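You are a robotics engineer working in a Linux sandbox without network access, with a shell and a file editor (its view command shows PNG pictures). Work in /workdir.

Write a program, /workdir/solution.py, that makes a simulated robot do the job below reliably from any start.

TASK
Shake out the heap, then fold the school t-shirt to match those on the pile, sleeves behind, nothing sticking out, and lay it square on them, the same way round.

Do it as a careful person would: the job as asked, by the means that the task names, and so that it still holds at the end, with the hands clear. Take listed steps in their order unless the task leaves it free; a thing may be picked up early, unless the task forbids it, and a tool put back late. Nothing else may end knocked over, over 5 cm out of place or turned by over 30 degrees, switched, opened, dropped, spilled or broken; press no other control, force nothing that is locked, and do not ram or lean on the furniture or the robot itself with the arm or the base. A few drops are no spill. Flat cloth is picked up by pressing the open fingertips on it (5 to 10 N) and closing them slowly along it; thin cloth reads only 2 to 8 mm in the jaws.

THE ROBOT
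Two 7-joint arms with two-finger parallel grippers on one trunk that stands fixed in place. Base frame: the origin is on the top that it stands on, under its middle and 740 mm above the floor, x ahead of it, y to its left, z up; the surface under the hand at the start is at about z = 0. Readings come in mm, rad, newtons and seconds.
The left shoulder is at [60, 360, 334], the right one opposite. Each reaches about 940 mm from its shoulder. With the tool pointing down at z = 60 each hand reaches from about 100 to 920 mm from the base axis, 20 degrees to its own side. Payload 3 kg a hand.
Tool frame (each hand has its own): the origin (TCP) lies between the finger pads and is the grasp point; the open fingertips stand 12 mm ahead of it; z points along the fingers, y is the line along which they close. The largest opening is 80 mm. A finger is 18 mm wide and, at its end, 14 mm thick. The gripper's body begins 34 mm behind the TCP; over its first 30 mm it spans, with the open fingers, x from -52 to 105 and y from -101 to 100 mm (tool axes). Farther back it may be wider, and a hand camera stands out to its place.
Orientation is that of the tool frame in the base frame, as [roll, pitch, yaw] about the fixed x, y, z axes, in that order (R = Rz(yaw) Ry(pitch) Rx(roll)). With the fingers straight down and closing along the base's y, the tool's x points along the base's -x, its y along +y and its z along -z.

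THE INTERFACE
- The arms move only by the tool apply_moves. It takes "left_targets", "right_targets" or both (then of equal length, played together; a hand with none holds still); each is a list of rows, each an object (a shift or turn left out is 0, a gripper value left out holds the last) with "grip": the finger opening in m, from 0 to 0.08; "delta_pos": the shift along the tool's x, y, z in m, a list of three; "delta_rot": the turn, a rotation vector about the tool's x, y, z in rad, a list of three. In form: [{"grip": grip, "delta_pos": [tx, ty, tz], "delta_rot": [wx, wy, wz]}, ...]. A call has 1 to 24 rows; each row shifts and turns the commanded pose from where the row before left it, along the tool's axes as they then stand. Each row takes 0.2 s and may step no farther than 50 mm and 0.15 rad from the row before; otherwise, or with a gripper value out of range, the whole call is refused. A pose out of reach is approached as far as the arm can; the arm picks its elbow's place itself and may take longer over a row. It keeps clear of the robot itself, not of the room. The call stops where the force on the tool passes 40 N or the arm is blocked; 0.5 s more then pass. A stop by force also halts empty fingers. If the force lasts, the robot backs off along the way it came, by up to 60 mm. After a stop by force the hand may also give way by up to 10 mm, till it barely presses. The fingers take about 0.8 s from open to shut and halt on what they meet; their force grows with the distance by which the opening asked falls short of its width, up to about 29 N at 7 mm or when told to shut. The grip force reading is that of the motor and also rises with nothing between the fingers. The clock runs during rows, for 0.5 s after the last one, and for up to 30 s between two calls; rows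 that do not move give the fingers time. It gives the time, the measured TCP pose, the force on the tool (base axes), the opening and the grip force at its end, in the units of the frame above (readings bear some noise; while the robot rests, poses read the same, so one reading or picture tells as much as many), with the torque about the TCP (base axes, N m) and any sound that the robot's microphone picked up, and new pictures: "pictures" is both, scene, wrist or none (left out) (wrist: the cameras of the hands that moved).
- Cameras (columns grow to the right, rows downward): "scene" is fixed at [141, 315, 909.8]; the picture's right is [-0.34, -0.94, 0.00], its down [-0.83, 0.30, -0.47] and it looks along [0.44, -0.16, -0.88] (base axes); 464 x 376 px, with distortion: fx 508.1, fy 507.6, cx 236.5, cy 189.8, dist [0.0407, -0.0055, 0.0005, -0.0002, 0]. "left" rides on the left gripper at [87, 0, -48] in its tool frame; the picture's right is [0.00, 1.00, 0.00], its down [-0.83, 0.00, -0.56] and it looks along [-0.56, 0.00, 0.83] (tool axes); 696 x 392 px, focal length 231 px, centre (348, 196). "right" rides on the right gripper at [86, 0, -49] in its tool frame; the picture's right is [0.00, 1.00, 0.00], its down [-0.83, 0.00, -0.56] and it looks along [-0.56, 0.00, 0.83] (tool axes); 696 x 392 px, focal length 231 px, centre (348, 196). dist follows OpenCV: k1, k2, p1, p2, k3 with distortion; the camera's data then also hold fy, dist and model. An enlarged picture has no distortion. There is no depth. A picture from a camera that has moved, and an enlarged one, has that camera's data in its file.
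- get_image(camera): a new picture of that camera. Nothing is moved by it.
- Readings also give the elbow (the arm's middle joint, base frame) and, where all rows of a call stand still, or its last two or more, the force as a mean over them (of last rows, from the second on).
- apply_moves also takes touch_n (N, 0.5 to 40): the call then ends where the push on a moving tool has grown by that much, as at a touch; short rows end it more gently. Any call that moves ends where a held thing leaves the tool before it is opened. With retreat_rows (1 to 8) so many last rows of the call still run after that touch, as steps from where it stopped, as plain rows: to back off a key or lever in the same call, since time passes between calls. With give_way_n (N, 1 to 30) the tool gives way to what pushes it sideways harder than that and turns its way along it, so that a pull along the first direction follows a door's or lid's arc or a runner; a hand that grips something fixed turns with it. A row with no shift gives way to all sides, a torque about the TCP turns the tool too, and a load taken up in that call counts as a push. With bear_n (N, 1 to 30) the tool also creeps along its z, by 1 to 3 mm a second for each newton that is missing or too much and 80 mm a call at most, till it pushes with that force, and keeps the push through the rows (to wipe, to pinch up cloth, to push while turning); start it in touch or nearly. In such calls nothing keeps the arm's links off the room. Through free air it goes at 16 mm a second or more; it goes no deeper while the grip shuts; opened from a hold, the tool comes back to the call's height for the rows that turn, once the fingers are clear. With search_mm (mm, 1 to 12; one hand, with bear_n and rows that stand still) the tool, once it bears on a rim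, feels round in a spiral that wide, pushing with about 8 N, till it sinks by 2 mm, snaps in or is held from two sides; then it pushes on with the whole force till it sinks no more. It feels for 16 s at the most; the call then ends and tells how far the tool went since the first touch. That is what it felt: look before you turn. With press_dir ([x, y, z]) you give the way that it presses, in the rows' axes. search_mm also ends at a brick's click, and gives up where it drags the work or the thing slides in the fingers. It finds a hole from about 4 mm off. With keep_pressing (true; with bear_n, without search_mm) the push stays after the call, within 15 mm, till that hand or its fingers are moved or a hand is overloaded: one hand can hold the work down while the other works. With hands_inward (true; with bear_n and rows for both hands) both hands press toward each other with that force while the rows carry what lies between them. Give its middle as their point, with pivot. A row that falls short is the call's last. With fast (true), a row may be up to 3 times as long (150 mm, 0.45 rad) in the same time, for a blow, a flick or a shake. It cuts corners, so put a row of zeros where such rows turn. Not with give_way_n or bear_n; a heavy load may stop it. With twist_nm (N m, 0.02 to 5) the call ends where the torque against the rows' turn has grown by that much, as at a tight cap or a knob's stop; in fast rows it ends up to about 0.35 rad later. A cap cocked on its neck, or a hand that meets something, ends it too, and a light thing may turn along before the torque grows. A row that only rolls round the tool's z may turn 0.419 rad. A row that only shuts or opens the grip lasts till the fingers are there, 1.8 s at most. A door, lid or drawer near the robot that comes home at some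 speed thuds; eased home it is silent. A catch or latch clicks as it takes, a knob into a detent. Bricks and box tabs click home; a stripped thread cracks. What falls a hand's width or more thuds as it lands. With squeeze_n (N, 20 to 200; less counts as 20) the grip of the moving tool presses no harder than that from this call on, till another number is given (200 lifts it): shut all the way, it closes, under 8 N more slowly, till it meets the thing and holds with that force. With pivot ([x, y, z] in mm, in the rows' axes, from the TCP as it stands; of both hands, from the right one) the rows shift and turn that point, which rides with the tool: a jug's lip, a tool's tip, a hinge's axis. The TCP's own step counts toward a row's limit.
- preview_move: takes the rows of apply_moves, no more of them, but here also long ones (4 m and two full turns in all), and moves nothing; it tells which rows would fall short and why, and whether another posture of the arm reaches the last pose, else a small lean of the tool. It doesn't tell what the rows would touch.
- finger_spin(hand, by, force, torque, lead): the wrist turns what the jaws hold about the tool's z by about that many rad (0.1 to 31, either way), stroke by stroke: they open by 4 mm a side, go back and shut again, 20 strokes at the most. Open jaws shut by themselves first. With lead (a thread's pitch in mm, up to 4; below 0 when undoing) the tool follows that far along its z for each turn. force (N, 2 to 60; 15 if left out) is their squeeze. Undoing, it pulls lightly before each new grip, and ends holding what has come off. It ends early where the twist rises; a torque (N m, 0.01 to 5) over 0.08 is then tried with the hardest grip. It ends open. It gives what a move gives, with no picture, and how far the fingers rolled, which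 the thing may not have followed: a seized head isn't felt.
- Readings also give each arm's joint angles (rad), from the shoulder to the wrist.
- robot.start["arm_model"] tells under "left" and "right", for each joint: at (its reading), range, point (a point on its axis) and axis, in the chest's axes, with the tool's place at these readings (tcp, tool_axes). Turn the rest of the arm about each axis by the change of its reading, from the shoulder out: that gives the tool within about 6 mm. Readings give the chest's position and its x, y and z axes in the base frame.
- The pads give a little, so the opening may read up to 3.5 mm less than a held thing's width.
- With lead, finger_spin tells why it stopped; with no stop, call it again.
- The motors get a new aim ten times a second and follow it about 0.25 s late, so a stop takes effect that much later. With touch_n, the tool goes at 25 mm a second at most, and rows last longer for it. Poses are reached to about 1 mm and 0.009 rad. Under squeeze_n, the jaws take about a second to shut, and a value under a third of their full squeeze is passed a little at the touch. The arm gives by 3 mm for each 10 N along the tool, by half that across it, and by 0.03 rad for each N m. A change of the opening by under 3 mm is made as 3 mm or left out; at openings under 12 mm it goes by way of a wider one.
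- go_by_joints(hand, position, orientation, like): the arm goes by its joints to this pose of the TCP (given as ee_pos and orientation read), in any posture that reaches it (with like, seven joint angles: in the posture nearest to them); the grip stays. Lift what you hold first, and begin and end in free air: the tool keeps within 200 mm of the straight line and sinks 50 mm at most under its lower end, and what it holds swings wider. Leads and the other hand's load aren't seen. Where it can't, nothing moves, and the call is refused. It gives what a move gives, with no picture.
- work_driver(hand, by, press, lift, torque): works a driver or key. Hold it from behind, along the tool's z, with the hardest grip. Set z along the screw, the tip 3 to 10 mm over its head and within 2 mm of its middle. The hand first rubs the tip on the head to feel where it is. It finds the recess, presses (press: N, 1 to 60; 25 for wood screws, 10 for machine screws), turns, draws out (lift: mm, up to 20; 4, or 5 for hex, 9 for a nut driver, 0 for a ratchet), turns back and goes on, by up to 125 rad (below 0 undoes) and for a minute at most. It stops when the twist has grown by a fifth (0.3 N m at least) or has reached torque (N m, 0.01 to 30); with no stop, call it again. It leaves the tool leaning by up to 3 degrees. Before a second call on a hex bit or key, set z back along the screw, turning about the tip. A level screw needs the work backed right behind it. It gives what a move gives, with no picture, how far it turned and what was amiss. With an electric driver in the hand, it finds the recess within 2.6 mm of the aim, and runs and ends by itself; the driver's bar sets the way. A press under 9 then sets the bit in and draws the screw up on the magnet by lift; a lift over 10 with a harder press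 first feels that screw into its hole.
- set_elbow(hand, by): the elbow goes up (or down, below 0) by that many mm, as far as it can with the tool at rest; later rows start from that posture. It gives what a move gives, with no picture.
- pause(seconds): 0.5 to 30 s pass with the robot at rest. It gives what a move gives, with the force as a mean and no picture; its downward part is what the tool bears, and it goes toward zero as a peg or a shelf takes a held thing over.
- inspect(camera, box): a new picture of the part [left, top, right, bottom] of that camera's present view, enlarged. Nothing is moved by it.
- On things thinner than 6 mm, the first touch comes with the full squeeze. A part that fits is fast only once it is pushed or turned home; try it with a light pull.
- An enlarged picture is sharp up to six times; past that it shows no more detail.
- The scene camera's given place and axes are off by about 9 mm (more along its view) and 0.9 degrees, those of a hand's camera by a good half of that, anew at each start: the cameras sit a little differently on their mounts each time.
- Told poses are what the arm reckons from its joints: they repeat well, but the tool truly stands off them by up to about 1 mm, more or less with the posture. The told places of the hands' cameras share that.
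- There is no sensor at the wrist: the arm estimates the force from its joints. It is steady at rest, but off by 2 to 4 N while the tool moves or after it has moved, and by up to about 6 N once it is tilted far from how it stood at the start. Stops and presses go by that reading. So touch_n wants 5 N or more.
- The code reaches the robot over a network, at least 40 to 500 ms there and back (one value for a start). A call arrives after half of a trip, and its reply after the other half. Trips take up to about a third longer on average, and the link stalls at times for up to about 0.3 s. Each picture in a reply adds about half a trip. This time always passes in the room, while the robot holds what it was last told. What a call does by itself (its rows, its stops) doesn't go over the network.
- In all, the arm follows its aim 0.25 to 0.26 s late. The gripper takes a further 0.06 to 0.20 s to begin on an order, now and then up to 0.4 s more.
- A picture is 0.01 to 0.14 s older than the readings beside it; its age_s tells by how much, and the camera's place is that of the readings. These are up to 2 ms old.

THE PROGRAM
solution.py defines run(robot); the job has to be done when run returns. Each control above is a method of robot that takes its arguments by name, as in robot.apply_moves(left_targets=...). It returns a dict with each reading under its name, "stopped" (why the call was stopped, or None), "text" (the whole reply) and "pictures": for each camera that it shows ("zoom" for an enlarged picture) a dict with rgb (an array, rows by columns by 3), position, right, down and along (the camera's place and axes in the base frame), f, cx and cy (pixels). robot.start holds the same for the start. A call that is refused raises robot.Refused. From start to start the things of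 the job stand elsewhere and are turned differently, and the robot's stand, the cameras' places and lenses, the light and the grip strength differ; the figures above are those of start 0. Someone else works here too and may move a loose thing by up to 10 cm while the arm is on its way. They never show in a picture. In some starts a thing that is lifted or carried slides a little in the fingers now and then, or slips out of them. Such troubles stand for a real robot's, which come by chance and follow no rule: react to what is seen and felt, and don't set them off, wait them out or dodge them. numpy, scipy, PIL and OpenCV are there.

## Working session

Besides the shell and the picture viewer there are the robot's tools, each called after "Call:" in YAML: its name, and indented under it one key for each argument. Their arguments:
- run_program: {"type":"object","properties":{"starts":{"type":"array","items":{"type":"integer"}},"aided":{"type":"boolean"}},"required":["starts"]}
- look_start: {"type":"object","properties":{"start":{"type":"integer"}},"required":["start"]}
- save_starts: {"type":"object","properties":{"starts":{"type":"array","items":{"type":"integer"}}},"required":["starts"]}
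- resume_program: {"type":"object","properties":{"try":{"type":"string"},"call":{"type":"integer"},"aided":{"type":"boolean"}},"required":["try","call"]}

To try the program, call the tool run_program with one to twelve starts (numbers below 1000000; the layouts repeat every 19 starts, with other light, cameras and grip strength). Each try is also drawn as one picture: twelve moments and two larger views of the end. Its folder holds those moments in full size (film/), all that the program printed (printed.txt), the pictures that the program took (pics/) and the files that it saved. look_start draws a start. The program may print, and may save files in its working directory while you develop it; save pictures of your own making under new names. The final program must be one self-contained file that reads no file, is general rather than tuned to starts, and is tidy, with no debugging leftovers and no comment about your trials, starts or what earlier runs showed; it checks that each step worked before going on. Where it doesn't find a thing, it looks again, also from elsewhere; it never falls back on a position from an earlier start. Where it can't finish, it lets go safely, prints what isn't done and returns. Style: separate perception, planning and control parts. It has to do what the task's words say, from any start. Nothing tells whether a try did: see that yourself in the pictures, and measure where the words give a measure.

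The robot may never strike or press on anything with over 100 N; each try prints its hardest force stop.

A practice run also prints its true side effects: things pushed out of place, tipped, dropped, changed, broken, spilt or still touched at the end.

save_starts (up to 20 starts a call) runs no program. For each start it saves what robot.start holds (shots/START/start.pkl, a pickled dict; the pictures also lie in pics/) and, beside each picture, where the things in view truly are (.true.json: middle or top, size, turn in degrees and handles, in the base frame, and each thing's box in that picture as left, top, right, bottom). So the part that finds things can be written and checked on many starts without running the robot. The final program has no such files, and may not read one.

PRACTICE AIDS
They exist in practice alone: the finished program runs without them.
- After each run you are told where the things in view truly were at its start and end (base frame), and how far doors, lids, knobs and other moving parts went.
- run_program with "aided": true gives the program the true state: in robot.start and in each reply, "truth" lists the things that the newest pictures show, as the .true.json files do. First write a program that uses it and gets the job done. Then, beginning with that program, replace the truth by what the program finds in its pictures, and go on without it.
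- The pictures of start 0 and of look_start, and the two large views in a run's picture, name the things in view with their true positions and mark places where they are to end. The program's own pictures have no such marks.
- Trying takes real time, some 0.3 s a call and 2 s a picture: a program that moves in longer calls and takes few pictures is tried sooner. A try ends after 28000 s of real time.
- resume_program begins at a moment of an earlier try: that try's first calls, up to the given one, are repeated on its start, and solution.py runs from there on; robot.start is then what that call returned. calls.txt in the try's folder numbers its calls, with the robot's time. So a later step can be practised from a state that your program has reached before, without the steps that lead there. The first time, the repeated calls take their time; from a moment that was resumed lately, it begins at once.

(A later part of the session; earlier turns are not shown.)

```bash
cd /workdir; cat src/a_base.py src/b_see.py
```

```text
"""Shake out a t-shirt, fold it like those on the pile and lay it on them.

Lengths are in mm and angles in rad, in the robot's base frame. The file has
five parts: geometry, perception, planning, control and the job itself.
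"""
import contextlib
import itertools
from dataclasses import dataclass

import cv2
import numpy as np
from scipy import ndimage, optimize, signal, stats
from scipy.spatial.transform import Rotation

HANDS = ("left", "right")


class Trouble(Exception):
    """A step did not work; the job looks again and goes on from what it sees."""


# ------------------------------------------------------------------ geometry

def unit(angle):
    return np.stack([np.cos(angle), np.sin(angle)], -1)


def heading(vector):
    vector = np.asarray(vector)
    return np.arctan2(vector[..., 1], vector[..., 0])


def wrap(angle, about=0.0, period=2 * np.pi):
    return (angle - about + period / 2) % period - period / 2 + about


def norm(vector):
    return np.linalg.norm(vector, axis=-1)


@dataclass
class Frame:
    """A place and a heading on the table; local points are (ahead, left)."""
    origin: np.ndarray
    angle: float

    @property
    def axes(self):
        return unit(self.angle + np.array([0, np.pi / 2]))

    def world(self, points):
        return self.origin + np.asarray(points, float) @ self.axes

    def local(self, points):
        return (np.asarray(points, float) - self.origin) @ self.axes.T


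@dataclass
class Box:
    """A rectangle on the table, centred on its frame."""
    frame: Frame
    size: np.ndarray

    def corners(self):
        return self.frame.world(np.array([[1, 1], [-1, 1], [-1, -1], [1, -1]]) * self.size / 2)

    def distance(self, points):
        """Distance from the outline, below zero inside."""
        over = np.abs(self.frame.local(points)) - self.size / 2
        return norm(np.maximum(over, 0)) + np.minimum(over.max(-1), 0)

    def grown(self, by):
        return Box(self.frame, self.size + 2 * by)

    @staticmethod
    def between(frame, low, high):
        low, high = np.asarray(low, float), np.asarray(high, float)
        return Box(Frame(frame.world((low + high) / 2), frame.angle), high - low)


# ---------------------------------------------------------------- perception

RING_STEP = 2.0     # spacing of the points of an outline
PILE_TOP = 50.0


@dataclass
class Map:
    """A square top view of a level plane; rows run ahead, columns to the left."""
    frame: Frame
    half: float
    step: float = 1.0

    def points(self):
        ticks = np.arange(-self.half, self.half + self.step / 2, self.step)
        return self.frame.world(np.stack(np.meshgrid(ticks, ticks, indexing="ij"), -1))

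    def world(self, cells):
        return self.frame.world(np.asarray(cells) * self.step - self.half)

    def cells(self, points):
        return (self.frame.local(points) + self.half) / self.step

    def read(self, image, points):
        cells = np.moveaxis(self.cells(points), -1, 0)
        return ndimage.map_coordinates(image.astype(np.float32), cells, order=1, mode="nearest")

    def draw(self, picture, z=0.0):
        """The picture laid out on the plane at height z, and where it covers it."""
        column, row, seen = project(picture, self.points(), z)
        rgb = cv2.remap(np.ascontiguousarray(picture["rgb"]), column.astype(np.float32),
                        row.astype(np.float32), cv2.INTER_CUBIC, borderMode=cv2.BORDER_REPLICATE)
        return rgb.astype(np.float32), seen


def project(picture, points, z):
    """Column and row of table points at height z, and whether they are in view."""
    rays = np.concatenate([points, np.full_like(points[..., :1], z)], -1) - picture["position"]
    depth = np.maximum(rays @ picture["along"], 1.0)
    column = picture["cx"] + picture["f"] * (rays @ picture["right"]) / depth
    row = picture["cy"] + picture["f"] * (rays @ picture["down"]) / depth
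    rows, columns = picture["rgb"].shape[:2]
    return column, row, (column > 1) & (column < columns - 2) & (row > 1) & (row < rows - 2)


def corrected(picture, mount):
    """The picture with its camera turned and shifted as it truly sits: a rotation vector and a shift, in its own axes."""
    axes = np.array([picture[name] for name in ("right", "down", "along")], float)
    right, down, along = Rotation.from_rotvec(mount[:3]).as_matrix().T @ axes
    return {**picture, "position": picture["position"] + mount[3:] @ axes, "right": right, "down": down, "along": along}


def fit_mount(sightings):
    """How a camera truly sits, from (picture, point) sightings of one mark on top of the pile."""
    pixels = [project(picture, point, PILE_TOP)[:2] for picture, point in sightings]

    def misfit(values):
        errors = [np.subtract(project(corrected(picture, values[:6]), values[6:8], values[8])[:2], pixel)
                  for (picture, _), pixel in zip(sightings, pixels)]
        return np.r_[np.ravel(errors) / 0.6, values[:3] / 0.01, values[3:6] / 5, (values[8] - PILE_TOP) / 2]

    guess = np.r_[np.zeros(6), sightings[0][1], PILE_TOP]
    return optimize.least_squares(misfit, guess, x_scale=[0.01] * 3 + [5] * 6, loss="soft_l1", f_scale=2).x[:6]


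def log_colour(rgb, blur):
    return np.log(cv2.GaussianBlur(rgb, (0, 0), blur) + 6)


def is_blue(rgb, blur=1.0):
    colour = log_colour(rgb, blur)
    return colour[..., 2] - colour[..., 0] > 0.28


def room_angle(pictures, centre):
    """The heading, up to quarter turns, that most straight lines around a point share."""
    plan = Map(Frame(centre, 0.0), 700, 4)
    weight = np.zeros(180)
    for picture in pictures:
        rgb, seen = plan.draw(picture)
        grey = log_colour(rgb, 1.5).mean(-1)
        slope = np.stack(np.gradient(grey), -1)[ndimage.binary_erosion(seen, iterations=5)]
        bins = np.round(heading(slope) / (np.pi / 2) * 180).astype(int) % 180
        weight += np.bincount(bins, np.minimum(norm(slope), 0.04), 180)
    return wrap(ndimage.gaussian_filter1d(weight, 2, mode="wrap").argmax() * np.pi / 360, 0, np.pi / 2)


def table_region(picture, plan):
    """The smooth, warm-coloured stretch that surrounds the robot's foot, and what is in view."""
    colour = log_colour(picture["rgb"].astype(np.float32), 1.3)
    warmth = colour[..., 0] - colour[..., 2]
    grey = np.percentile(warmth[warmth > -0.2], 20)
    slope = np.hypot(*np.gradient(colour[..., 0]))
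    smooth = ndimage.binary_opening((slope < 0.035) & (warmth > grey + 0.25), np.ones((5, 5)))
    column, row, seen = project(picture, plan.points(), 0.0)
    labels = ndimage.map_coordinates(ndimage.label(smooth)[0], [row, column], order=0) * seen
    near = labels[(norm(plan.points()) < 400) & (labels > 0)]
    return labels == (np.bincount(near).argmax() if len(near) else -1), seen


def find_table(pictures):
    """The table top, as far as the pictures agree on it, or None."""
    plan = Map(Frame(np.zeros(2), 0.0), 1200, 5)
    votes, views = np.sum([table_region(picture, plan) for picture in pictures], 0)
    points = plan.points()[votes >= np.clip(views, 1, 2)]
    if len(points) * plan.step ** 2 < 1e5:
        return None
    frame = Frame(np.zeros(2), room_angle(pictures, points.mean(0)))
    low, high = np.percentile(frame.local(points), [0.1, 99.9], 0)
    return Box.between(frame, low, high).grown(10)


@dataclass
class Patch:
    """One connected piece of blue cloth in a top view."""
    plan: Map
    rgb: np.ndarray
    mask: np.ndarray
    whole: bool

    def __post_init__(self):
        self.area = self.mask.sum() * self.plan.step ** 2
        self.centre = self.plan.world(np.argwhere(self.mask).mean(0))
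        contours = cv2.findContours(self.mask.astype(np.uint8), cv2.RETR_EXTERNAL, cv2.CHAIN_APPROX_NONE)[0]
        ring = self.plan.world(max(contours, key=len)[:, 0, ::-1])
        ring = ndimage.gaussian_filter1d(ring, 1.5, axis=0, mode="wrap")
        if cv2.contourArea(ring.astype(np.float32), True) < 0:
            ring = ring[::-1]
        along = np.r_[0, np.cumsum(norm(np.diff(ring, axis=0)))]
        ticks = np.arange(0, along[-1], RING_STEP)
        self.ring = np.stack([np.interp(ticks, along, c) for c in ring.T], -1)

    def box(self):
        """The smallest rectangle around it, heading along its longer sides."""
        centre, size, degrees = cv2.minAreaRect(self.ring.astype(np.float32))
        angle = np.radians(degrees) + (np.pi / 2 if size[0] < size[1] else 0)
        return Box(Frame(np.array(centre), angle), np.array(sorted(size, reverse=True)))

    def marks(self):
        """The points of the chest print that show: those of the disc, and those of the lettering."""
        colour = log_colour(self.rgb, 0.8 / self.plan.step)
        inner = ndimage.binary_erosion(self.mask, iterations=max(1, int(4 / self.plan.step)))
        pale = inner & (colour[..., 0] > np.median(colour[..., 0][self.mask]) + 0.6)
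        warmth = colour[..., 0] - colour[..., 2]
        disc = ndimage.binary_opening(pale & (warmth > 0.35), iterations=max(1, int(2 / self.plan.step)))
        rim = ndimage.binary_dilation(disc, iterations=max(2, int(7 / self.plan.step)))
        return [self.plan.world(np.argwhere(m)) for m in (disc, pale & ~rim & (warmth > -0.3))]


def hidden_by(box, picture, points, z):
    """Which points at height z the pile hides from a camera."""
    eye = np.asarray(picture["position"])
    shares = [(eye[2] - height) / (eye[2] - z) for height in (z, PILE_TOP / 2, PILE_TOP + 4)]
    return np.min([box.distance(eye[:2] + (points - eye[:2]) * share) for share in shares], 0) < 15


def find_patches(picture, plan, z, allowed=None):
    """The pieces of blue cloth in a picture, taken to lie at height z, largest first."""
    rgb, seen = plan.draw(picture, z)
    blue = is_blue(rgb, 1.0 / plan.step) & seen
    if allowed is not None:
        blue &= allowed(plan.points())
    labels, count = ndimage.label(ndimage.binary_opening(ndimage.binary_fill_holes(blue), iterations=2))
    unseen = ~ndimage.binary_erosion(seen, iterations=3)
    masks = [labels == k for k in range(1, count + 1)]
    patches = [Patch(plan, rgb, m, not (m & unseen).any()) for m in masks if m.sum() * plan.step ** 2 > 6000]
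    return sorted(patches, key=lambda patch: -patch.area)


def printed_box(patch):
    """The rectangle of a folded shirt that lies front up, heading toward its collar, or None."""
    box = patch.box()
    disc, letters = patch.marks()
    cell = patch.plan.step ** 2
    if len(disc) * cell < 500 or len(letters) * cell < 100 or patch.area < 0.8 * box.size.prod():
        return None
    quarters = round(wrap(heading(disc.mean(0) - np.median(letters, 0)) - box.frame.angle) / (np.pi / 2))
    size = box.size[::-1] if quarters % 2 else box.size
    return Box(Frame(box.frame.origin, wrap(box.frame.angle + quarters * np.pi / 2)), size)


def find_pile(patches):
    """The pile among the patches: a folded shirt with a pale board showing around it."""
    for patch in patches:
        box = printed_box(patch)
        if box is None or not patch.whole or not 150 < box.size.min() < box.size.max() < 310:
            continue
        colour = log_colour(patch.rgb, 0.5)
        warmth = colour[..., 0] - colour[..., 2]
        away = box.distance(patch.plan.points())
        board, beyond = warmth[(away > 2) & (away < 14)], warmth[(away > 45) & (away < 70)]
        if np.percentile(board, 35) < np.median(beyond) - 0.15:
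            return box
    return None


def find_tips(patch):
    """Where the outline comes to a point, as indices of the ring."""
    ring, span = patch.ring, int(30 / RING_STEP)
    turn = wrap(heading(np.roll(ring, -span, 0) - ring) - heading(ring - np.roll(ring, span, 0)))
    peaks = signal.find_peaks(np.tile(turn, 3), height=0.6, distance=span * 0.8)[0] - len(ring)
    return peaks[(peaks >= 0) & (peaks < len(ring))]


def inward(patch, point):
    """The heading from a point of the outline into the cloth."""
    cells = np.argwhere(patch.mask)
    near = cells[norm(cells - patch.plan.cells(point)) * patch.plan.step < 45]
    return heading(patch.plan.world(near.mean(0)) - point)
```

```bash
cd /workdir; cat src/c_read.py src/d_arm.py
```

```text
def farthest_pair(patch):
    ring = patch.ring[::2]
    spans = norm(ring[:, None] - ring)
    return ring[list(np.unravel_index(spans.argmax(), spans.shape))]


def find_sleeves(patch):
    """The sleeve tips of a shirt that lies in a triangle, or None.

    Of the triangle's sides, only the one along the shoulders bulges outward.
    """
    ring = patch.ring
    tips = find_tips(patch)
    if len(tips) < 3 or not 55000 < patch.area < 108000:
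        return None
    corners = max(itertools.combinations(tips, 3), key=lambda three: cv2.contourArea(ring[list(three)].astype(np.float32)))
    sides = []
    for first, last in zip(corners, np.roll(corners, -1)):
        stretch = np.roll(ring, -first, 0)[:(last - first) % len(ring)]
        bulge = -Frame(ring[first], heading(ring[last] - ring[first])).local(stretch)[:, 1].mean()
        sides.append((bulge, norm(ring[last] - ring[first]), ring[[first, last]]))
    bulge, length, ends = max(sides, key=lambda side: side[0])
    return ends if bulge > 25 and length > 370 and min(side[1] for side in sides) > 250 else None


FLAT_WIDTH = 314.0
HALF_SHIRT = np.array([(0, 0), (0, 157), (-255, 157), (-262, 195), (-325, 215), (-385, 160), (-428, 62), (-418, 0)], float)
FLAT_SHIRT = np.concatenate([np.linspace(a, b, 50) * [1, side] for side in (1, -1) for a, b in zip(HALF_SHIRT, HALF_SHIRT[1:])])


@dataclass
class Shirt:
    """A shirt seen from its hem: the frame lies in the middle of the hem and points away from the collar.

    Without a patch it is a shirt as it would lie flat there, to plan ahead with.
    """
    patch: Patch
    hem: Frame
    width: float

    def __post_init__(self):
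        self.outline = self.hem.local(self.patch.ring) if self.patch else FLAT_SHIRT
        self.length = -self.outline[:, 0].min()

    def reach(self, side, back):
        """How far the cloth reaches to one side (+1 is left), at these distances from the hem."""
        near = np.abs(self.outline[:, 0] + np.asarray(back, float)[..., None]) < 4
        return np.where(near, side * self.outline[:, 1], 0).max(-1)

    def corner(self, side):
        """The point of the outline that is nearest to a corner of the hem."""
        return self.outline[norm(self.outline - [0, side * self.width / 2]).argmin()]

    def sleeve(self, side):
        """The outer tip of a sleeve."""
        upper = self.outline[self.outline[:, 0] < -0.62 * self.length]
        return upper[(upper @ [-0.45, side]).argmax()] if len(upper) else self.corner(side)

    def edge(self, side):
        """How far the cloth reaches to one side, from near the hem to near the shoulder."""
        return self.reach(side, np.linspace(35, self.length - 70, 10))

    def shoulder(self, side, out):
        """The point of a shoulder that lies so far out from the middle of the collar."""
        line = self.outline[np.abs(self.outline[:, 1] - self.neck() - side * out) < 4]
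        return line[line[:, 0].argmin()] if len(line) else self.corner(side)

    def neck(self):
        """How far to the left of the frame's axis the collar lies."""
        slopes = [self.outline[(self.outline @ [-1, 0.12 * side]).argmax(), 1] for side in (1, -1)]
        return np.mean(slopes) if 90 < slopes[0] - slopes[1] < 150 else 0.0

    def face(self):
        """+1 if the front is up, -1 if it is down, 0 if the view doesn't tell."""
        disc, letters = (len(points) * self.patch.plan.step ** 2 for points in self.patch.marks())
        if letters > 250:
            return 1
        return -1 if disc > 400 or self.length > FLAT_LENGTH else 0

    def shows_shoulders(self):
        return self.length > FLAT_LENGTH and all(self.shoulder(side, 130)[0] < 70 - self.length for side in SIDES)

    def is_flat(self, leniency):
        """Whether it lies at its full size, with both corners of the hem and both sleeves out."""
        short = [420 - self.length, 307 - self.width, abs(self.neck()) - 13]
        for side in SIDES:
            short += [norm(self.corner(side) - [0, side * self.width / 2]) - 15, 168 - side * self.sleeve(side)[1]]
        return self.shows_shoulders() and max(short) < leniency


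FLAT_LENGTH = 375.0


def fit_hem(patch, frame, width):
    """Fit the hem and the side seams next to it, from a first guess; gives the misfit and the shirt."""
    depth = ndimage.distance_transform_edt(patch.mask) - ndimage.distance_transform_edt(~patch.mask)
    shape = np.array([(0, y) for y in np.linspace(-0.38, 0.38, 9)]
                     + [(-back, y) for back in np.linspace(40, 190, 6) for y in (-0.5, 0.5)])

    def misfit(values):
        points = Frame(values[:2], values[2]).world(shape * [1, values[3]])
        return patch.plan.read(depth, points) * patch.plan.step

    fit = optimize.least_squares(misfit, [*frame.origin, frame.angle, width], loss="soft_l1", f_scale=3,
                                 x_scale=[1, 1, 0.005, 1], max_nfev=30)
    return np.abs(fit.fun).mean(), Shirt(patch, Frame(fit.x[:2], wrap(fit.x[2])), fit.x[3])


def find_shirt(patch):
    """The shirt, if its hem lies out at full width, else None."""
    fits = []
    for right, left in itertools.permutations(patch.ring[find_tips(patch)], 2):
        frame = Frame((right + left) / 2, heading(left - right) - np.pi / 2)
        if 250 < norm(left - right) < 360 and frame.local(patch.centre)[0] < -110:
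            fits.append(fit_hem(patch, frame, norm(left - right)))
    fits = [(misfit, shirt) for misfit, shirt in fits if misfit < 5 and 275 < shirt.width < 345]
    return min(fits, key=lambda fit: fit[0])[1] if fits else None


def realign(patch, shirt, open_sides):
    """The shirt after a fold that may have shifted it, by its open side seam or else by its two folded edges."""
    hem = shirt.hem
    for _ in range(2):
        view = Shirt(patch, hem, shirt.width)
        backs = np.linspace(35, 220 if open_sides else view.length - 60, 12)
        axis = np.mean([side * (view.reach(side, backs) - shirt.width / 2) for side in open_sides or SIDES], 0)
        slope, middle = stats.siegelslopes(axis, -backs)
        end = view.outline[(view.outline[:, 0] > -60) & (np.abs(view.outline[:, 1] - middle) < 60), 0]
        hem = Frame(hem.world([np.median(end) if len(end) else 0.0, middle]), hem.angle + np.arctan(slope))
    return Shirt(patch, hem, shirt.width)


@dataclass
class Packet:
    """A folded shirt that lies front up."""
    patch: Patch
    box: Box        # its body, heading toward the collar
    excess: float   # how far anything sticks out of that
    disc: np.ndarray

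    def faults(self, size):
        """What keeps it from matching folded shirts of this size."""
        checks = {"length": abs(self.box.size[0] - size[0]) < 19, "width": abs(self.box.size[1] - size[1]) < 20,
                  "something sticks out": self.excess < 13, "print off centre": abs(self.disc[1]) < 18,
                  "not square": self.patch.area > 0.88 * self.box.size.prod()}
        return [fault for fault, fine in checks.items() if not fine]


def find_packet(patch):
    box = printed_box(patch)
    if box is None or box.size.max() > 300:
        return None
    frame = box.frame
    for _ in range(2):
        ring = frame.local(patch.ring)
        beside = [ring[(np.abs(ring[:, 0]) < 0.36 * box.size[0]) & (side * ring[:, 1] > 0)] for side in (1, -1)]
        slope = np.mean([np.polyfit(*edge.T, 1)[0] for edge in beside])
        frame = Frame(frame.origin, frame.angle + np.arctan(slope))
    ring = frame.local(patch.ring)
    high, low = ([sign * np.percentile(sign * ring[(np.abs(ring[:, 1 - k]) < 0.38 * box.size[1 - k]) & (sign * ring[:, k] > 0), k], 75)
                  for k in (0, 1)] for sign in (1, -1))
    body = Box.between(frame, low, high)
    return Packet(patch, body, body.distance(patch.ring).max(), body.frame.local(patch.marks()[0].mean(0)))


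# ------------------------------------------------------------------ planning
# A hand's pose is [x, y, z, yaw, lean]. At yaw 0 the fingers close along y and the camera
# is on the near side; a lean above 0 tips the fingers toward the arm's own foot.

TOUCH = 15.0        # height of the tool point with the fingertips on flat cloth
HOVER = 130.0
CRUISE = 170.0      # height from which an empty hand passes over the cloth and the pile
CLEAR = 330.0       # things beside the table may stand this high
OVERHANG = 22.0     # and reach this far over its rim
TRUNK_RADIUS, FOOT_RADIUS = 40.0, 95.0
HAND_BALLS = np.array([[0, 0, -12, 25], [0, 0, -78, 48], [0, 62, -72, 42], [0, -62, -72, 42],
                       [72, 0, -66, 38], [0, 0, -140, 50]], float)
HAND_CORNERS = np.array([[x, y, -36] for x in (-32, 32) for y in (-101, -50, 50, 101)]
                        + [[105, 25, -34], [105, -25, -34], [-52, 0, -34]], float)
FINGERTIPS = np.array([[9, 33, 12], [-9, 33, 12], [9, -33, 12], [-9, -33, 12]], float)
BOARD_RIM = 28.0    # the board under the pile shows by this much


def pose(point, z, yaw, lean=0.0):
    return np.array([point[0], point[1], z, yaw, lean], float)


def fill_in(keys, parts=3):
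    """A list of poses with more poses between its neighbours."""
    keys = np.asarray(keys)
    steps = np.arange(parts)[:, None] / parts
    between = keys[..., :-1, None, :] * (1 - steps) + keys[..., 1:, None, :] * steps
    return np.concatenate([between.reshape(*keys.shape[:-2], -1, 5), keys[..., -1:, :]], -2)


class Arm:
    """An arm held in the upright plane through its tool point."""

    def __init__(self, start, hand):
        model = start["arm_model"][hand]
        axes, chest = np.array(start["chest axes"]), np.array(start["chest position"])
        point, axis = np.array(model["point"]) @ axes + chest, np.array(model["axis"]) @ axes
        upper, fore = point[3] - point[1], point[4] - point[3]
        to_tool = np.array(model["tcp"]) @ axes + chest - point[4]
        self.shoulder = point[0]
        self.upper, self.fore = norm(upper), norm(fore)
        self.cranks = np.arccos([abs(upper @ axis[2]) / self.upper, abs(fore @ axis[4]) / self.fore])
        self.length = abs(to_tool @ axis[6])
        self.offset = np.sqrt(to_tool @ to_tool - self.length ** 2)
        self.sense = np.sign(axis[0, 2])
        self.low, self.high = np.array(model["range"]).T

    def azimuth(self, points):
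        return heading(np.asarray(points)[..., :2] - self.shoulder[:2])

    def radius(self, points):
        return norm(np.asarray(points)[..., :2] - self.shoulder[:2])

    def at(self, azimuth, radius, z, lean=0.0):
        return pose(self.shoulder[:2] + radius * unit(azimuth), z, azimuth, lean)

    def wrist(self, radius, z, lean):
        """How far the wrist stands out from the shoulder, and above it."""
        return (radius + self.length * np.sin(lean) - self.offset * np.cos(lean),
                z - self.shoulder[2] + self.length * np.cos(lean) + self.offset * np.sin(lean))

    def eased(self, poses):
        """The poses, leaned just as much more as the arm needs to reach them with ease."""
        poses = np.array(poses, float)
        extra = np.arange(70) // 2 * 0.03 * (-1) ** np.arange(70)
        z = poses[..., 2:3]
        out, up = self.wrist(self.radius(poses)[..., None], z, poses[..., 4:5] + extra)
        span = np.hypot(out, up)
        easy = (span > np.interp(z, [25, 100], [216, 232])) & (span < 695) & (out > 150)
        poses[..., 4] += extra[easy.argmax(-1)]
        return poses

    def rotation(self, poses):
        yaw, lean = poses[..., 3].ravel(), poses[..., 4].ravel()
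        tangent = np.c_[unit(self.azimuth(poses).ravel() + np.pi / 2), np.zeros_like(lean)]
        upright = Rotation.from_rotvec(np.outer(yaw, [0, 0, 1])).as_matrix() * [-1, 1, -1]
        return (Rotation.from_rotvec(tangent * lean[:, None]).as_matrix() @ upright).reshape(*poses.shape[:-1], 3, 3)

    def joints(self, poses):
        azimuth, lean = self.azimuth(poses), poses[..., 4]
        out, up = self.wrist(self.radius(poses), poses[..., 2], lean)
        span, a, b = np.hypot(out, up), self.upper, self.fore
        at_shoulder = np.arccos(np.clip((a * a + span ** 2 - b * b) / (2 * a * span), -1, 1))
        at_elbow = np.arccos(np.clip((a * a + b * b - span ** 2) / (2 * a * b), -1, 1))
        lift = np.arctan2(out, up) - at_shoulder - self.cranks[0]
        bend = self.cranks.sum() + np.pi - at_elbow
        roll = wrap(self.sense * (azimuth - poses[..., 3]), (self.low[6] + self.high[6]) / 2)
        zero = np.zeros_like(lift)
        return np.stack([self.sense * azimuth, lift, zero, bend, zero, np.pi - lift - bend + lean, roll], -1)

    def reach_slack(self, poses):
        """How far the poses are from the limits of the arm, roughly in mm."""
        joints = self.joints(poses)
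        span = np.hypot(*self.wrist(self.radius(poses), poses[..., 2], poses[..., 4]))
        turning = np.minimum(joints - self.low, self.high - joints)[..., [0, 1, 5, 6]].min(-1)
        return np.minimum(np.minimum(3 * (span - 210), 3 * (705 - span)), 150 * (turning - 0.08))

    def on_hand(self, poses, points):
        return poses[..., None, :3] + np.einsum("...ij,kj->...ki", self.rotation(poses), points)

    def balls(self, poses):
        """Balls that cover the hand (first) and the arm: centres and radii."""
        radial = unit(self.azimuth(poses))

        def in_plane(out, up):
            return self.shoulder + np.concatenate([out[..., None] * radial, up[..., None]], -1)

        slope = self.joints(poses)[..., 1] + self.cranks[0]
        elbow = in_plane(self.upper * np.sin(slope), self.upper * np.cos(slope))
        wrist = in_plane(*self.wrist(self.radius(poses), poses[..., 2], poses[..., 4]))
        flange = poses[..., :3] - self.length * self.rotation(poses)[..., 2]
        links = [flange, wrist, (3 * wrist + elbow) / 4, (wrist + elbow) / 2, (wrist + 3 * elbow) / 4,
                 elbow, (2 * elbow + self.shoulder) / 3, (elbow + 2 * self.shoulder) / 3]
        centres = np.concatenate([self.on_hand(poses, HAND_BALLS[:, :3]), np.stack(links, -2)], -2)
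        return centres, np.r_[HAND_BALLS[:, 3], 48, 66, 68, 68, 70, 80, 72, 72]


@dataclass
class Room:
    """What the arms and the cloth have to keep clear of."""
    arms: dict
    table: Box = None
    pile: Box = None

    def feet(self):
        return [arm.shoulder[:2] for arm in self.arms.values()]

    def free(self, points):
        """How far points of the table are from its rim and from all that stands on it."""
        gaps = [-self.table.distance(points) - 15, self.pile.distance(points) - BOARD_RIM, norm(points) - TRUNK_RADIUS]
        return np.min(gaps + [norm(points - foot) - FOOT_RADIUS for foot in self.feet()], 0)

    def slack(self, hand, poses):
        """How much room one arm has to spare in these poses, the other arm aside."""
        arm = self.arms[hand]
        centres, radii = arm.balls(poses)
        gaps = [arm.reach_slack(poses), (norm(centres[..., :2]) - radii).min(-1) - TRUNK_RADIUS]
        for other in self.arms.values():
            count = len(HAND_BALLS) if other is arm else len(radii)
            away = centres[..., :count, :] - other.shoulder
            away[..., 2] = np.maximum(away[..., 2], 0)
            gaps.append((norm(away) - radii[:count]).min(-1) - FOOT_RADIUS)
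        corners = arm.on_hand(poses, HAND_CORNERS)
        gaps.append(2 * (corners[..., 2].min(-1) - 20))
        if self.table is not None:
            rim = np.maximum(-self.table.distance(centres[..., :2]) - OVERHANG, centres[..., 2] - CLEAR) - radii
            gaps.append(rim.min(-1))
        if self.pile is not None:
            gaps.append(np.maximum(self.pile.distance(corners[..., :2]) - 12, 2 * (corners[..., 2] - PILE_TOP - 4)).min(-1))
            tips = arm.on_hand(poses, FINGERTIPS)
            gaps.append(np.maximum(self.pile.distance(tips[..., :2]) - BOARD_RIM, tips[..., 2] + 20 - PILE_TOP).min(-1))
        return np.min(gaps, 0)

    def gap(self, left, right):
        """The room between the two arms in these poses."""
        (a, radii), (b, _) = self.arms["left"].balls(left), self.arms["right"].balls(right)
        radii = radii + np.where(np.arange(len(radii)) > len(HAND_BALLS) + 1, 22, 4)
        return (norm(a[..., :, None, :] - b[..., None, :, :]) - radii[:, None] - radii).min((-1, -2))

    def path_slack(self, hand, paths):
        """The least slack along each path, given by its key poses; also the paths filled in."""
        arm = self.arms[hand]
        dense = arm.eased(fill_in(paths))
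        slack = self.slack(hand, dense).min(-1)
        jumps = np.abs(np.diff(arm.joints(dense)[..., [0, 6]], axis=-2)).max((-1, -2)) > np.pi
        uneven = (np.abs(arm.rotation(dense)[..., 2, 1]) > 0.05) | (np.abs(dense[..., 4]) > 0.3)
        tipped = (uneven & (dense[..., 2] < TOUCH + 1)).any(-1)
        return np.where(jumps | tipped, np.minimum(slack, -50), slack), dense

    def parked(self, hand):
        arm = self.arms[hand]
        return arm.at(0.7 * np.sign(arm.shoulder[1]), 380, 420)

    def choose(self, options, enough=25.0):
        """From each working hand's (cost, key poses) options, the best that can be done together.

        Gives (merit, {hand: key poses}), or None. A hand without options stays parked.
        """
        count = len(next(iter(options.values()))[0][1])
        short = {}
        for hand in HANDS:
            costs, paths = map(np.array, zip(*options.get(hand, [(0.0, [self.parked(hand)] * count)])))
            slack, dense = self.path_slack(hand, paths)
            costs = costs + 60 * np.abs(dense[..., 4] * (dense[..., 2] < 24)).max(-1)
            best = [k for k in np.argsort(costs - np.minimum(slack, enough))[:40] if slack[k] > 0][:7]
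            if not best:
                return None
            short[hand] = costs[best], slack[best], dense[best], paths[best]
        (cost_l, slack_l, dense_l, _), (cost_r, slack_r, dense_r, _) = short["left"], short["right"]
        slack = np.minimum(self.gap(dense_l[:, None], dense_r[None]).min(-1), np.minimum.outer(slack_l, slack_r))
        merit = np.where(slack > 0, np.minimum(slack, enough) - np.add.outer(cost_l, cost_r), -np.inf)
        if not np.isfinite(merit.max()):
            return None
        picks = dict(zip(HANDS, np.unravel_index(merit.argmax(), merit.shape)))
        return merit.max(), {hand: short[hand][3][picks[hand]] for hand in options}

    def swing(self, hand, start, goal, height, count=7):
        """Key poses of an empty hand: up to a height, round its own foot, and down to the goal."""
        arm = self.arms[hand]
        ends = np.array([start, goal])
        if norm(start[:2] - goal[:2]) > 20:
            ends[:, 2] = np.maximum(ends[:, 2], height)
        polar = np.c_[arm.azimuth(ends), arm.radius(ends), ends[:, 2], ends[:, 4], arm.joints(ends)[:, 6]]
        steps = np.linspace(polar[0], polar[1], count)
        keys = np.array([arm.at(*step[:4]) for step in steps])
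        keys[:, 3] -= arm.sense * steps[:, 4]
        lowered = [np.linspace(key, np.r_[key[:2], end[2], key[3:]], 3)[1:] for key, end in ((keys[0], start), (keys[-1], goal))]
        return np.concatenate([lowered[0][::-1], keys, lowered[1]])

    def routes(self, start, goal, spare):
        """Ways for both empty hands from start to goal, with their slack, the simplest first."""
        park = {hand: self.parked(hand) for hand in HANDS}
        stops = [[]]
        for one, other in (HANDS, HANDS[::-1]):
            stops.append([{one: goal[one], other: start[other]}])
        for one, other in (HANDS, HANDS[::-1]):
            stops.append([{one: start[one], other: park[other]}, {one: goal[one], other: park[other]}])
        for first, last in itertools.product(HANDS, HANDS):
            stops.append([{**start, first: park[first]}, park, {**goal, last: park[last]}])
        for between, height in itertools.product(stops, (CRUISE, CLEAR + 40)):
            stations = [start, *between, goal]
            paths = {hand: np.concatenate([self.swing(hand, a[hand], b[hand], height) for a, b in zip(stations, stations[1:])])
                     for hand in HANDS}
            eased = {hand: self.arms[hand].eased(paths[hand]) for hand in HANDS}
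            slacks = np.array([self.gap(eased["left"], eased["right"])] + [self.slack(h, eased[h]) for h in HANDS])
            yield (slacks.min(1) - np.minimum(slacks[:, [0, -1]].min(1) - 4, [spare, 8, 8])).min(), paths

    def route(self, start, goal, wary):
        tried = []
        for slack, paths in self.routes(start, goal, 80 if wary else 25):
            if slack > 0:
                return paths
            tried.append((slack, paths))
        slack, paths = max(tried, key=lambda pair: pair[0])
        if slack < -25:
            raise Trouble("no clear way for the arms")
        return paths
```

```bash
cd /workdir; cat src/e_plan.py src/f_fold.py
```

```text
# An action gives each working hand its key poses: over the cloth, down on it, shut on it,
# the way that it carries the cloth, and last its pose after letting go.

HANG_ONE = 570.0                        # height at which the shirt hangs free from one point
DROP_ENDS, DROP_SLEEVES, DROP_HEM, DROP_SHOULDERS = 385.0, 315.0, 425.0, 400.0     # how far it hangs down from two points
SWEET_SPOT = np.array([400.0, 0.0])     # where both hands work most easily
SIDES = (1, -1)                         # left and right


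@dataclass
class Grip:
    """Where the fingers are to meet, and the heading in which the outer one scoops."""
    point: np.ndarray
    inward: float
    leeway: float = 0.8
    opening: float = 40.0
    height: float = TOUCH

    def starts(self):
        """The ways to take it, as (cost, first three key poses)."""
        offsets = np.linspace(-self.leeway, self.leeway, 2 * int(np.ceil(self.leeway / 0.27)) + 1)
        for offset, flip in itertools.product(offsets, (0, np.pi)):
            closing = self.inward + offset
            yaw, open_at = closing - np.pi / 2 + flip, self.point - unit(closing) * self.opening / 2
            yield 14 * abs(offset), [pose(open_at, HOVER, yaw), pose(open_at, self.height, yaw), pose(self.point, self.height, yaw)]


def opening_for(keys):
    return 2 * norm(keys[2, :2] - keys[1, :2])


def edge_grip(point, direction, depth=26.0, **more):
    return Grip(point + depth * unit(direction), direction, **more)


def side_grip(frame, point, side, **more):
    """A grip straight in from the left or right edge of cloth that lies along a frame."""
    return edge_grip(frame.world(point), frame.angle - side * np.pi / 2, **more)


def risen(key):
    return key + [0, 0, HOVER - 20, 0, 0]


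def best_plan(plans):
    return max(filter(None, plans), key=lambda plan: plan[0], default=None)


def places(room, footprint, angles, pinches=(), count=60):
    """Frames in which a footprint lies free and given (hand, point)s are in easy reach, best first."""
    ticks = np.arange(-300, 301, 15)
    shifts = np.stack(np.meshgrid(ticks, ticks), -1).reshape(-1, 2)
    found = []
    for cost, angle in angles:
        turned = Frame(np.zeros(2), angle)
        origins = SWEET_SPOT + shifts - turned.world(np.mean(footprint, 0))
        spare = room.free(origins[:, None] + turned.world(footprint)).min(-1)
        for hand, point in pinches:
            points = origins + turned.world(point)
            spare = np.min([spare, room.arms[hand].radius(points) - 275, room.free(points) - 45,
                            -room.table.distance(points) - 75], 0)
        merit = np.minimum(spare, 25) - cost - 0.03 * norm(shifts)
        found += [(merit[k], Frame(origins[k], angle)) for k in np.argsort(-merit)[:150]]
    frames = []
    for _, frame in sorted(found, key=lambda pair: -pair[0]):
        if all(norm(frame.origin - f.origin) + 200 * abs(frame.angle - f.angle) > 22 for f in frames):
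            frames.append(frame)
            yield frame
            if len(frames) == count:
                return


def around(angle, most=0.6):
    return [(25 * abs(offset), angle + offset) for offset in np.arange(-most, most + 0.01, 0.15)]


def plan_trail(room, grip, toward):
    """Lift the shirt by one point, so that it hangs out, and trail it down toward the left (+1) or right."""
    footprint = [(x, y) for x in (0, -130, -260, -390, -500) for y in (-85, 85)]
    plans = []
    for hand in HANDS:
        if not 275 < room.arms[hand].radius(grip.point) < 780:
            continue
        first, last = HANDS[::toward]
        pinches = [(first, (0, 0)), (last, (-470, 80)), (last, (-470, -80))]
        for frame in places(room, footprint, around(toward * np.pi / 2), pinches, count=8):
            start, end = frame.world([-HANG_ONE + 20, 0]), frame.origin
            options = []
            for cost, keys in grip.starts():
                lifted = pose((2 * grip.point + SWEET_SPOT) / 3, 300, keys[0][3])
                for yaw in wrap(frame.angle + np.arange(4) * np.pi / 2, keys[0][3]):
                    way = [lifted, pose((start + SWEET_SPOT) / 2, HANG_ONE, yaw), pose(start, HANG_ONE - 20, yaw), pose(end, 28, yaw)]
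                    options.append((cost + 2 * abs(yaw - keys[0][3]), keys + way + [risen(way[-1])]))
            plans.append(room.choose({hand: options}))
            if plans[-1]:
                break
    return best_plan(plans)


def lay_keys(frame, across, yaw, drop, inset=0.0):
    """One hand's way from where the shirt hangs free to where it is laid; the lower end is dragged a little."""
    keys = [pose(frame.world([x, across]), z, yaw) for x, z in ((-drop - 20, drop + 35), (-drop + 60, drop - 45), (-130, 145))]
    keys.append(pose(frame.world([0, across - np.sign(across) * inset]), 24, yaw))
    return keys + [risen(keys[-1])]


def plan_hang(room, grips, frame, width, drop, dip=False, inset=0.0):
    """Lift the shirt by two points, the first ending on the frame's left, and lay it in that frame."""
    span, middle = grips[0].point - grips[1].point, (grips[0].point + grips[1].point) / 2
    hang = frame.world([(-0.33 if dip else -0.7) * drop, 0])
    plans = []
    for hands in (HANDS, HANDS[::-1]):
        natural = -np.pi / 2 + np.pi * (hands != HANDS)
        first, last = wrap(heading(span) + natural), wrap(frame.angle + np.pi / 2 + natural)
        if max(abs(first), abs(last)) > 2.1:
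            continue
        turn, options = last - first, {}
        for hand, grip, side in zip(hands, grips, SIDES):
            options[hand] = []
            for cost, keys in grip.starts():
                carried = keys[0][3] + turn
                for extra in [0.0] + [wrap(frame.angle + flip - carried) for flip in (0, np.pi)]:
                    way = [pose(middle + (hang - middle) * t + side * unit(heading(span) + turn * t) * norm(span) / 2,
                                z, keys[0][3] + (turn + extra) * t)
                           for t, z in ((0, 110), (0.3, 270), (0.65, 400), (1, drop + 60))]
                    if dip:
                        way += [pose(frame.world([x, side * width / 2]), z, carried + extra)
                                for x, z in ((-0.33 * drop - 20, drop - 10), (-0.33 * drop - 230, drop - 215))]
                    way += lay_keys(frame, side * width / 2, carried + extra, drop, inset)
                    options[hand].append((cost + 3 * abs(extra), keys + way))
        plan = room.choose(options)
        plans.append(plan and (plan[0] - 4 * abs(turn), plan[1]))
    return best_plan(plans)


def plan_spread(room, pairs, angle, drop):
    """Hang the shirt from one of these pairs of grips and lay it out along a heading; gives the action and its frame."""
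    away = np.cos(angle) > 0
    footprint = [(x, side * y) for x, y in ((20, 235 if away else 185), (-150, 170), (-0.9 * drop, 165)) for side in SIDES]
    pinches = [(hand, (x, side * np.cos(angle) * y)) for x, y in ((-275, 140), (0, 225))[:1 + away] for hand, side in zip(HANDS, SIDES)]
    width = max(norm(pairs[0][0].point - pairs[0][1].point), 440)
    for frame in places(room, footprint, around(angle), pinches, count=14):
        plan = best_plan(plan_hang(room, pair, frame, width, drop, inset=0 if away else 50) for pair in pairs)
        if plan:
            return *plan, frame, drop
    return None


def plan_lay(room, holding, frame, width, drop):
    """The way down for a shirt that hangs from both hands, as near to the frame as they can."""
    across = frame.local([holding[hand][:2] for hand in HANDS])[:, 1]
    sides = np.sign(across - across.mean())
    for back, inset, narrower in sorted(itertools.product((0, 15, 30, 60, 100), (0, 20, 40, 70), (0, 50, 150)), key=lambda c: 2 * c[0] + c[1] + c[2]):
        nearer = Frame(frame.world([-back, 0]), frame.angle)
        plan = room.choose({hand: [(0.0, [holding[hand]] + lay_keys(nearer, side * (width - narrower) / 2, holding[hand][3], drop, inset))]
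                            for hand, side in zip(HANDS, sides)})
        if plan:
            return plan[1]
    raise Trouble("no room to lay the shirt down")


def plan_look(room, point, height, hands):
    """A pose from which one hand's camera looks down on a point; the first of the hands that is near enough."""
    for hand in sorted(hands, key=lambda hand: max(room.arms[hand].radius(point), 640)):
        arm = room.arms[hand]
        key = arm.at(arm.azimuth(point), np.clip(arm.radius(point) + 40, 300, 700), height, 0.45)
        if room.choose({hand: [(0.0, [key, key])]}):
            return hand, key
    raise Trouble("no pose to look from")


def plan_sightings(room, hand, point):
    """Poses from which a hand's camera sees a point from different sides and heights."""
    arm = room.arms[hand]
    keys = [arm.at(arm.azimuth(point) + aside, arm.radius(point) + out, z, lean) + [0, 0, 0, turn, 0]
            for aside, out, z, turn, lean in ((0.0, 90, 250, 0.0, 0.5), (0.45, 110, 390, -1.5, 0.0), (0.0, 60, 440, 0.0, 0.45),
                                              (-0.45, 110, 400, 1.4, 0.0), (0.0, 170, 420, 2.4, -0.2))]
    return [key for key in keys if room.choose({hand: [(0.0, [key, key])]})]


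# The shirt is folded face down, hem away from the robot: first each side onto the back,
# then the collar end onto the hem, which turns the front up.

HEM_GRIP = 20.0         # how far from the hem the shirt is taken at its corners
SHOULDER_GRIP = 376.0   # and at its shoulders
SHOULDER_OUTS = (152, 132, 112)
TRAIL_LENGTH = 170.0    # a towed packet turns about a point this far behind the grip


def plan_by_hem(room, shirt, place, order=1, dip=False):
    """Hang the shirt from the corners of its hem and lay it out; order -1 turns it over."""
    grips = [edge_grip(shirt.hem.world(shirt.corner(side)), shirt.hem.angle + np.pi + side * np.pi / 4, depth=30, leeway=np.pi / 4)
             for side in SIDES[::order]]
    for back, shift in ((0, 0), (10, 0), (10, 20), (10, -20), (25, 0)):
        frame = Frame(place.world([-HEM_GRIP - back, shift]), place.angle)
        plan = plan_hang(room, grips, frame, norm(grips[0].point - grips[1].point), DROP_HEM, dip)
        if plan:
            return plan[0] - back, plan[1], frame
    return None


def plan_by_shoulders(room, shirt, place):
    """Hang the face-down shirt from its shoulders and lay it out toward the robot, which leaves it smooth."""
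    for out, back in itertools.product(SHOULDER_OUTS, (0, -12)):
        grips = [edge_grip(shirt.hem.world(shirt.shoulder(side, out)), shirt.hem.angle - side * 0.3, depth=23, leeway=0.9)
                 for side in SIDES[::-1]]
        frame = Frame(place.world([-SHOULDER_GRIP - 0.45 * (150 - out) - back, 0]), place.angle + np.pi)
        plan = plan_hang(room, grips, frame, norm(grips[0].point - grips[1].point), DROP_SHOULDERS)
        if plan:
            return plan[0] + back + out - SHOULDER_OUTS[0], plan[1], frame
    return None


def arc(key, end, rise, roundness=1.0):
    """Key poses that carry an edge over a fold and set it down at the end point."""
    t = np.linspace(0, 1, 9)[1:, None]
    share = roundness * (1 - np.cos(np.pi * t)) / 2 + (1 - roundness) * t
    keys = key + np.r_[end - key[:3], 0, 0] * share + np.sin(np.pi * t) * [0, 0, rise, 0, 0]
    return [*keys, risen(keys[-1])]


def plan_side_fold(room, shirt, side, line):
    """Fold one side onto the back, by a point near the hem and by the sleeve.

    The line gives the fold's distance from the shirt's axis at these two points.
    """
    hem, corner, sleeve = shirt.hem, shirt.corner(side), shirt.sleeve(side)
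    back = HEM_GRIP - min(corner[0], 0)
    sleeve = [sleeve[0] + 8, side * shirt.reach(side, -sleeve[0] - 8)]
    choices = [[(0.0, side_grip(hem, (-back, side * max(shirt.reach(side, back + 6), abs(corner[1]))), side, depth=24, leeway=0.5, opening=36))],
               [(0.2 * (depth - 26), side_grip(hem, sleeve, side, depth=depth, leeway=1.0, opening=40))
                for depth in np.arange(26, max(abs(sleeve[1]) - 170, 27), 18)]]
    ways = [[], []]
    for way, grips, fold in zip(ways, choices, line):
        for extra, grip in grips:
            back, out = hem.local(grip.point)
            end = np.r_[hem.world([back, 2 * side * fold - out]), 25]
            way += [(cost / 2 + extra, keys + arc(keys[2], end, 0.42 * norm(end[:2] - grip.point))) for cost, keys in grip.starts()]
    return best_plan(room.choose(dict(zip(hands, ways)), 15) for hands in (HANDS, HANDS[::-1]))


def plan_half_fold(room, strip, wanted):
    """Turn the collar end of the strip over onto the hem end, so that the packet has the wanted length."""
    hem, take, plans = strip.hem, 46.0, []
    edges = [side * strip.reach(side, strip.length - take) for side in SIDES]
    middle, half = np.clip(np.mean(edges), -12, 12), np.clip((edges[0] - edges[1]) / 2 - 15, 62, 78)
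    travel = 2 * (wanted - take) + 12
    for drag, wider in itertools.product((0, 20, 40, 65, 90), (0, 5, 10)):
        ways = []
        for side in SIDES:
            point = np.array([take - strip.length, middle + side * (half + wider)])
            grip = Grip(hem.world(point), hem.angle, leeway=0.2, opening=44, height=TOUCH + 3)
            start = hem.world(point - [drag, 0])
            end = np.r_[start + travel * unit(hem.angle), 34]
            ways.append([(cost + drag / 10 + wider, np.add(keys + [pose(start, 30, keys[2][3])] + arc(pose(start, 30, keys[2][3]), end, 0.42 * travel, 0.6), [0, 0, 0, 0, lean]))
                         for cost, keys in grip.starts() for lean in (0, -0.05, -0.1)])
        plans += [room.choose(dict(zip(hands, ways)), 10) for hands in (HANDS, HANDS[::-1])]
        if sum(map(bool, plans)) > 2:
            break
    return best_plan(plans)


def folding_place(room):
    """The frame for the hem of the flat shirt that leaves the hands most room for all folds."""
    planners = [lambda shirt: plan_side_fold(room, shirt, -1, (90, 90)), lambda shirt: plan_side_fold(room, shirt, 1, (90, 90)),
                lambda shirt: plan_half_fold(room, shirt, 220), lambda shirt: plan_by_hem(room, shirt, shirt.hem)]
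    pinches = [("left", (0, 135)), ("right", (0, -135)), ("left", (-378, 78)), ("right", (-378, -78))]
    rated = []
    for hem in places(room, FLAT_SHIRT[::25], around(0.0, 0.3), pinches, count=50):
        shirt = Shirt(None, hem, FLAT_WIDTH)
        merits = [plan[0] for plan in itertools.takewhile(bool, (planner(shirt) for planner in planners))]
        if len(merits) == len(planners):
            rated.append((min(merits) + 0.1 * sum(merits) - 10 * abs(hem.angle) + min(room.free(hem.world(FLAT_SHIRT)).min(), 20) / 2, hem))
        if len(rated) == 10:
            break
    if not rated:
        raise Trouble("no room on the table to lay the shirt out")
    return best_plan(rated)[1]


def tow_path(start, goal, hold, handles):
    """The way of the grip, and the packet's heading along it, from one frame of the packet to another.

    The packet trails like a cart, so the way follows from a smooth curve for its pivot.
    """
    trail = heading([12, 0] - hold)
    ends = [frame.world(hold + TRAIL_LENGTH * unit(trail)) for frame in (start, goal)]
    pulls = [-norm(ends[1] - ends[0]) * h * unit(frame.angle + trail) for frame, h in zip((start, goal), handles)]
    control = np.array([ends[0], ends[0] + pulls[0], ends[1] - pulls[1], ends[1]])
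    t = np.linspace(0, 1, 25)[:, None]
    pivot = np.hstack([(1 - t) ** 3, 3 * t * (1 - t) ** 2, 3 * t * t * (1 - t), t ** 3]) @ control
    behind = np.unwrap(heading(-np.hstack([(1 - t) ** 2, 2 * t * (1 - t), t * t]) @ np.diff(control, axis=0)))
    way = pivot - TRAIL_LENGTH * unit(behind)
    steering = np.abs(wrap(heading(-np.diff(way, axis=0)) - behind[1:]))
    return way, behind - behind[0] + start.angle, (steering * np.linspace(0.75, 1, len(steering))).max()


def plan_tow(room, packet):
    """Take the packet by a side edge near its fold, and draw it over the table and up onto the pile."""
    side = np.sign(packet.frame.local(room.pile.frame.origin)[1])
    edge = np.array([50 - packet.size[0] / 2, side * packet.size[1] / 2])
    grip = side_grip(packet.frame, edge, side, depth=30, leeway=0.2, opening=56, height=TOUCH + 8)
    hold = packet.frame.local(grip.point)
    ways = [tow_path(packet.frame, room.pile.frame, hold + [0, side * 2], handles)
            for handles in itertools.product((0.15, 0.22, 0.33, 0.45), (0.33, 0.45, 0.6))]
    options = []
    for way, angles, steering in sorted(ways, key=lambda way: way[2])[:4]:
        to_go = np.r_[np.cumsum(norm(np.diff(way, axis=0))[::-1])[::-1], 0]
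        heights = np.minimum(np.interp(room.pile.distance(way), [20, 115], [PILE_TOP + 75, 34]),
                             np.interp(to_go, [0, 70], [PILE_TOP + 27, PILE_TOP + 75]))
        for cost, keys in grip.starts():
            towed = [pose(point, z, keys[2][3] + angle - angles[0]) for point, z, angle in zip(way, heights, angles)]
            options.append((cost + 40 * steering, keys + towed + [risen(towed[-1])]))
    return best_plan(room.choose({hand: options}) for hand in HANDS)
```

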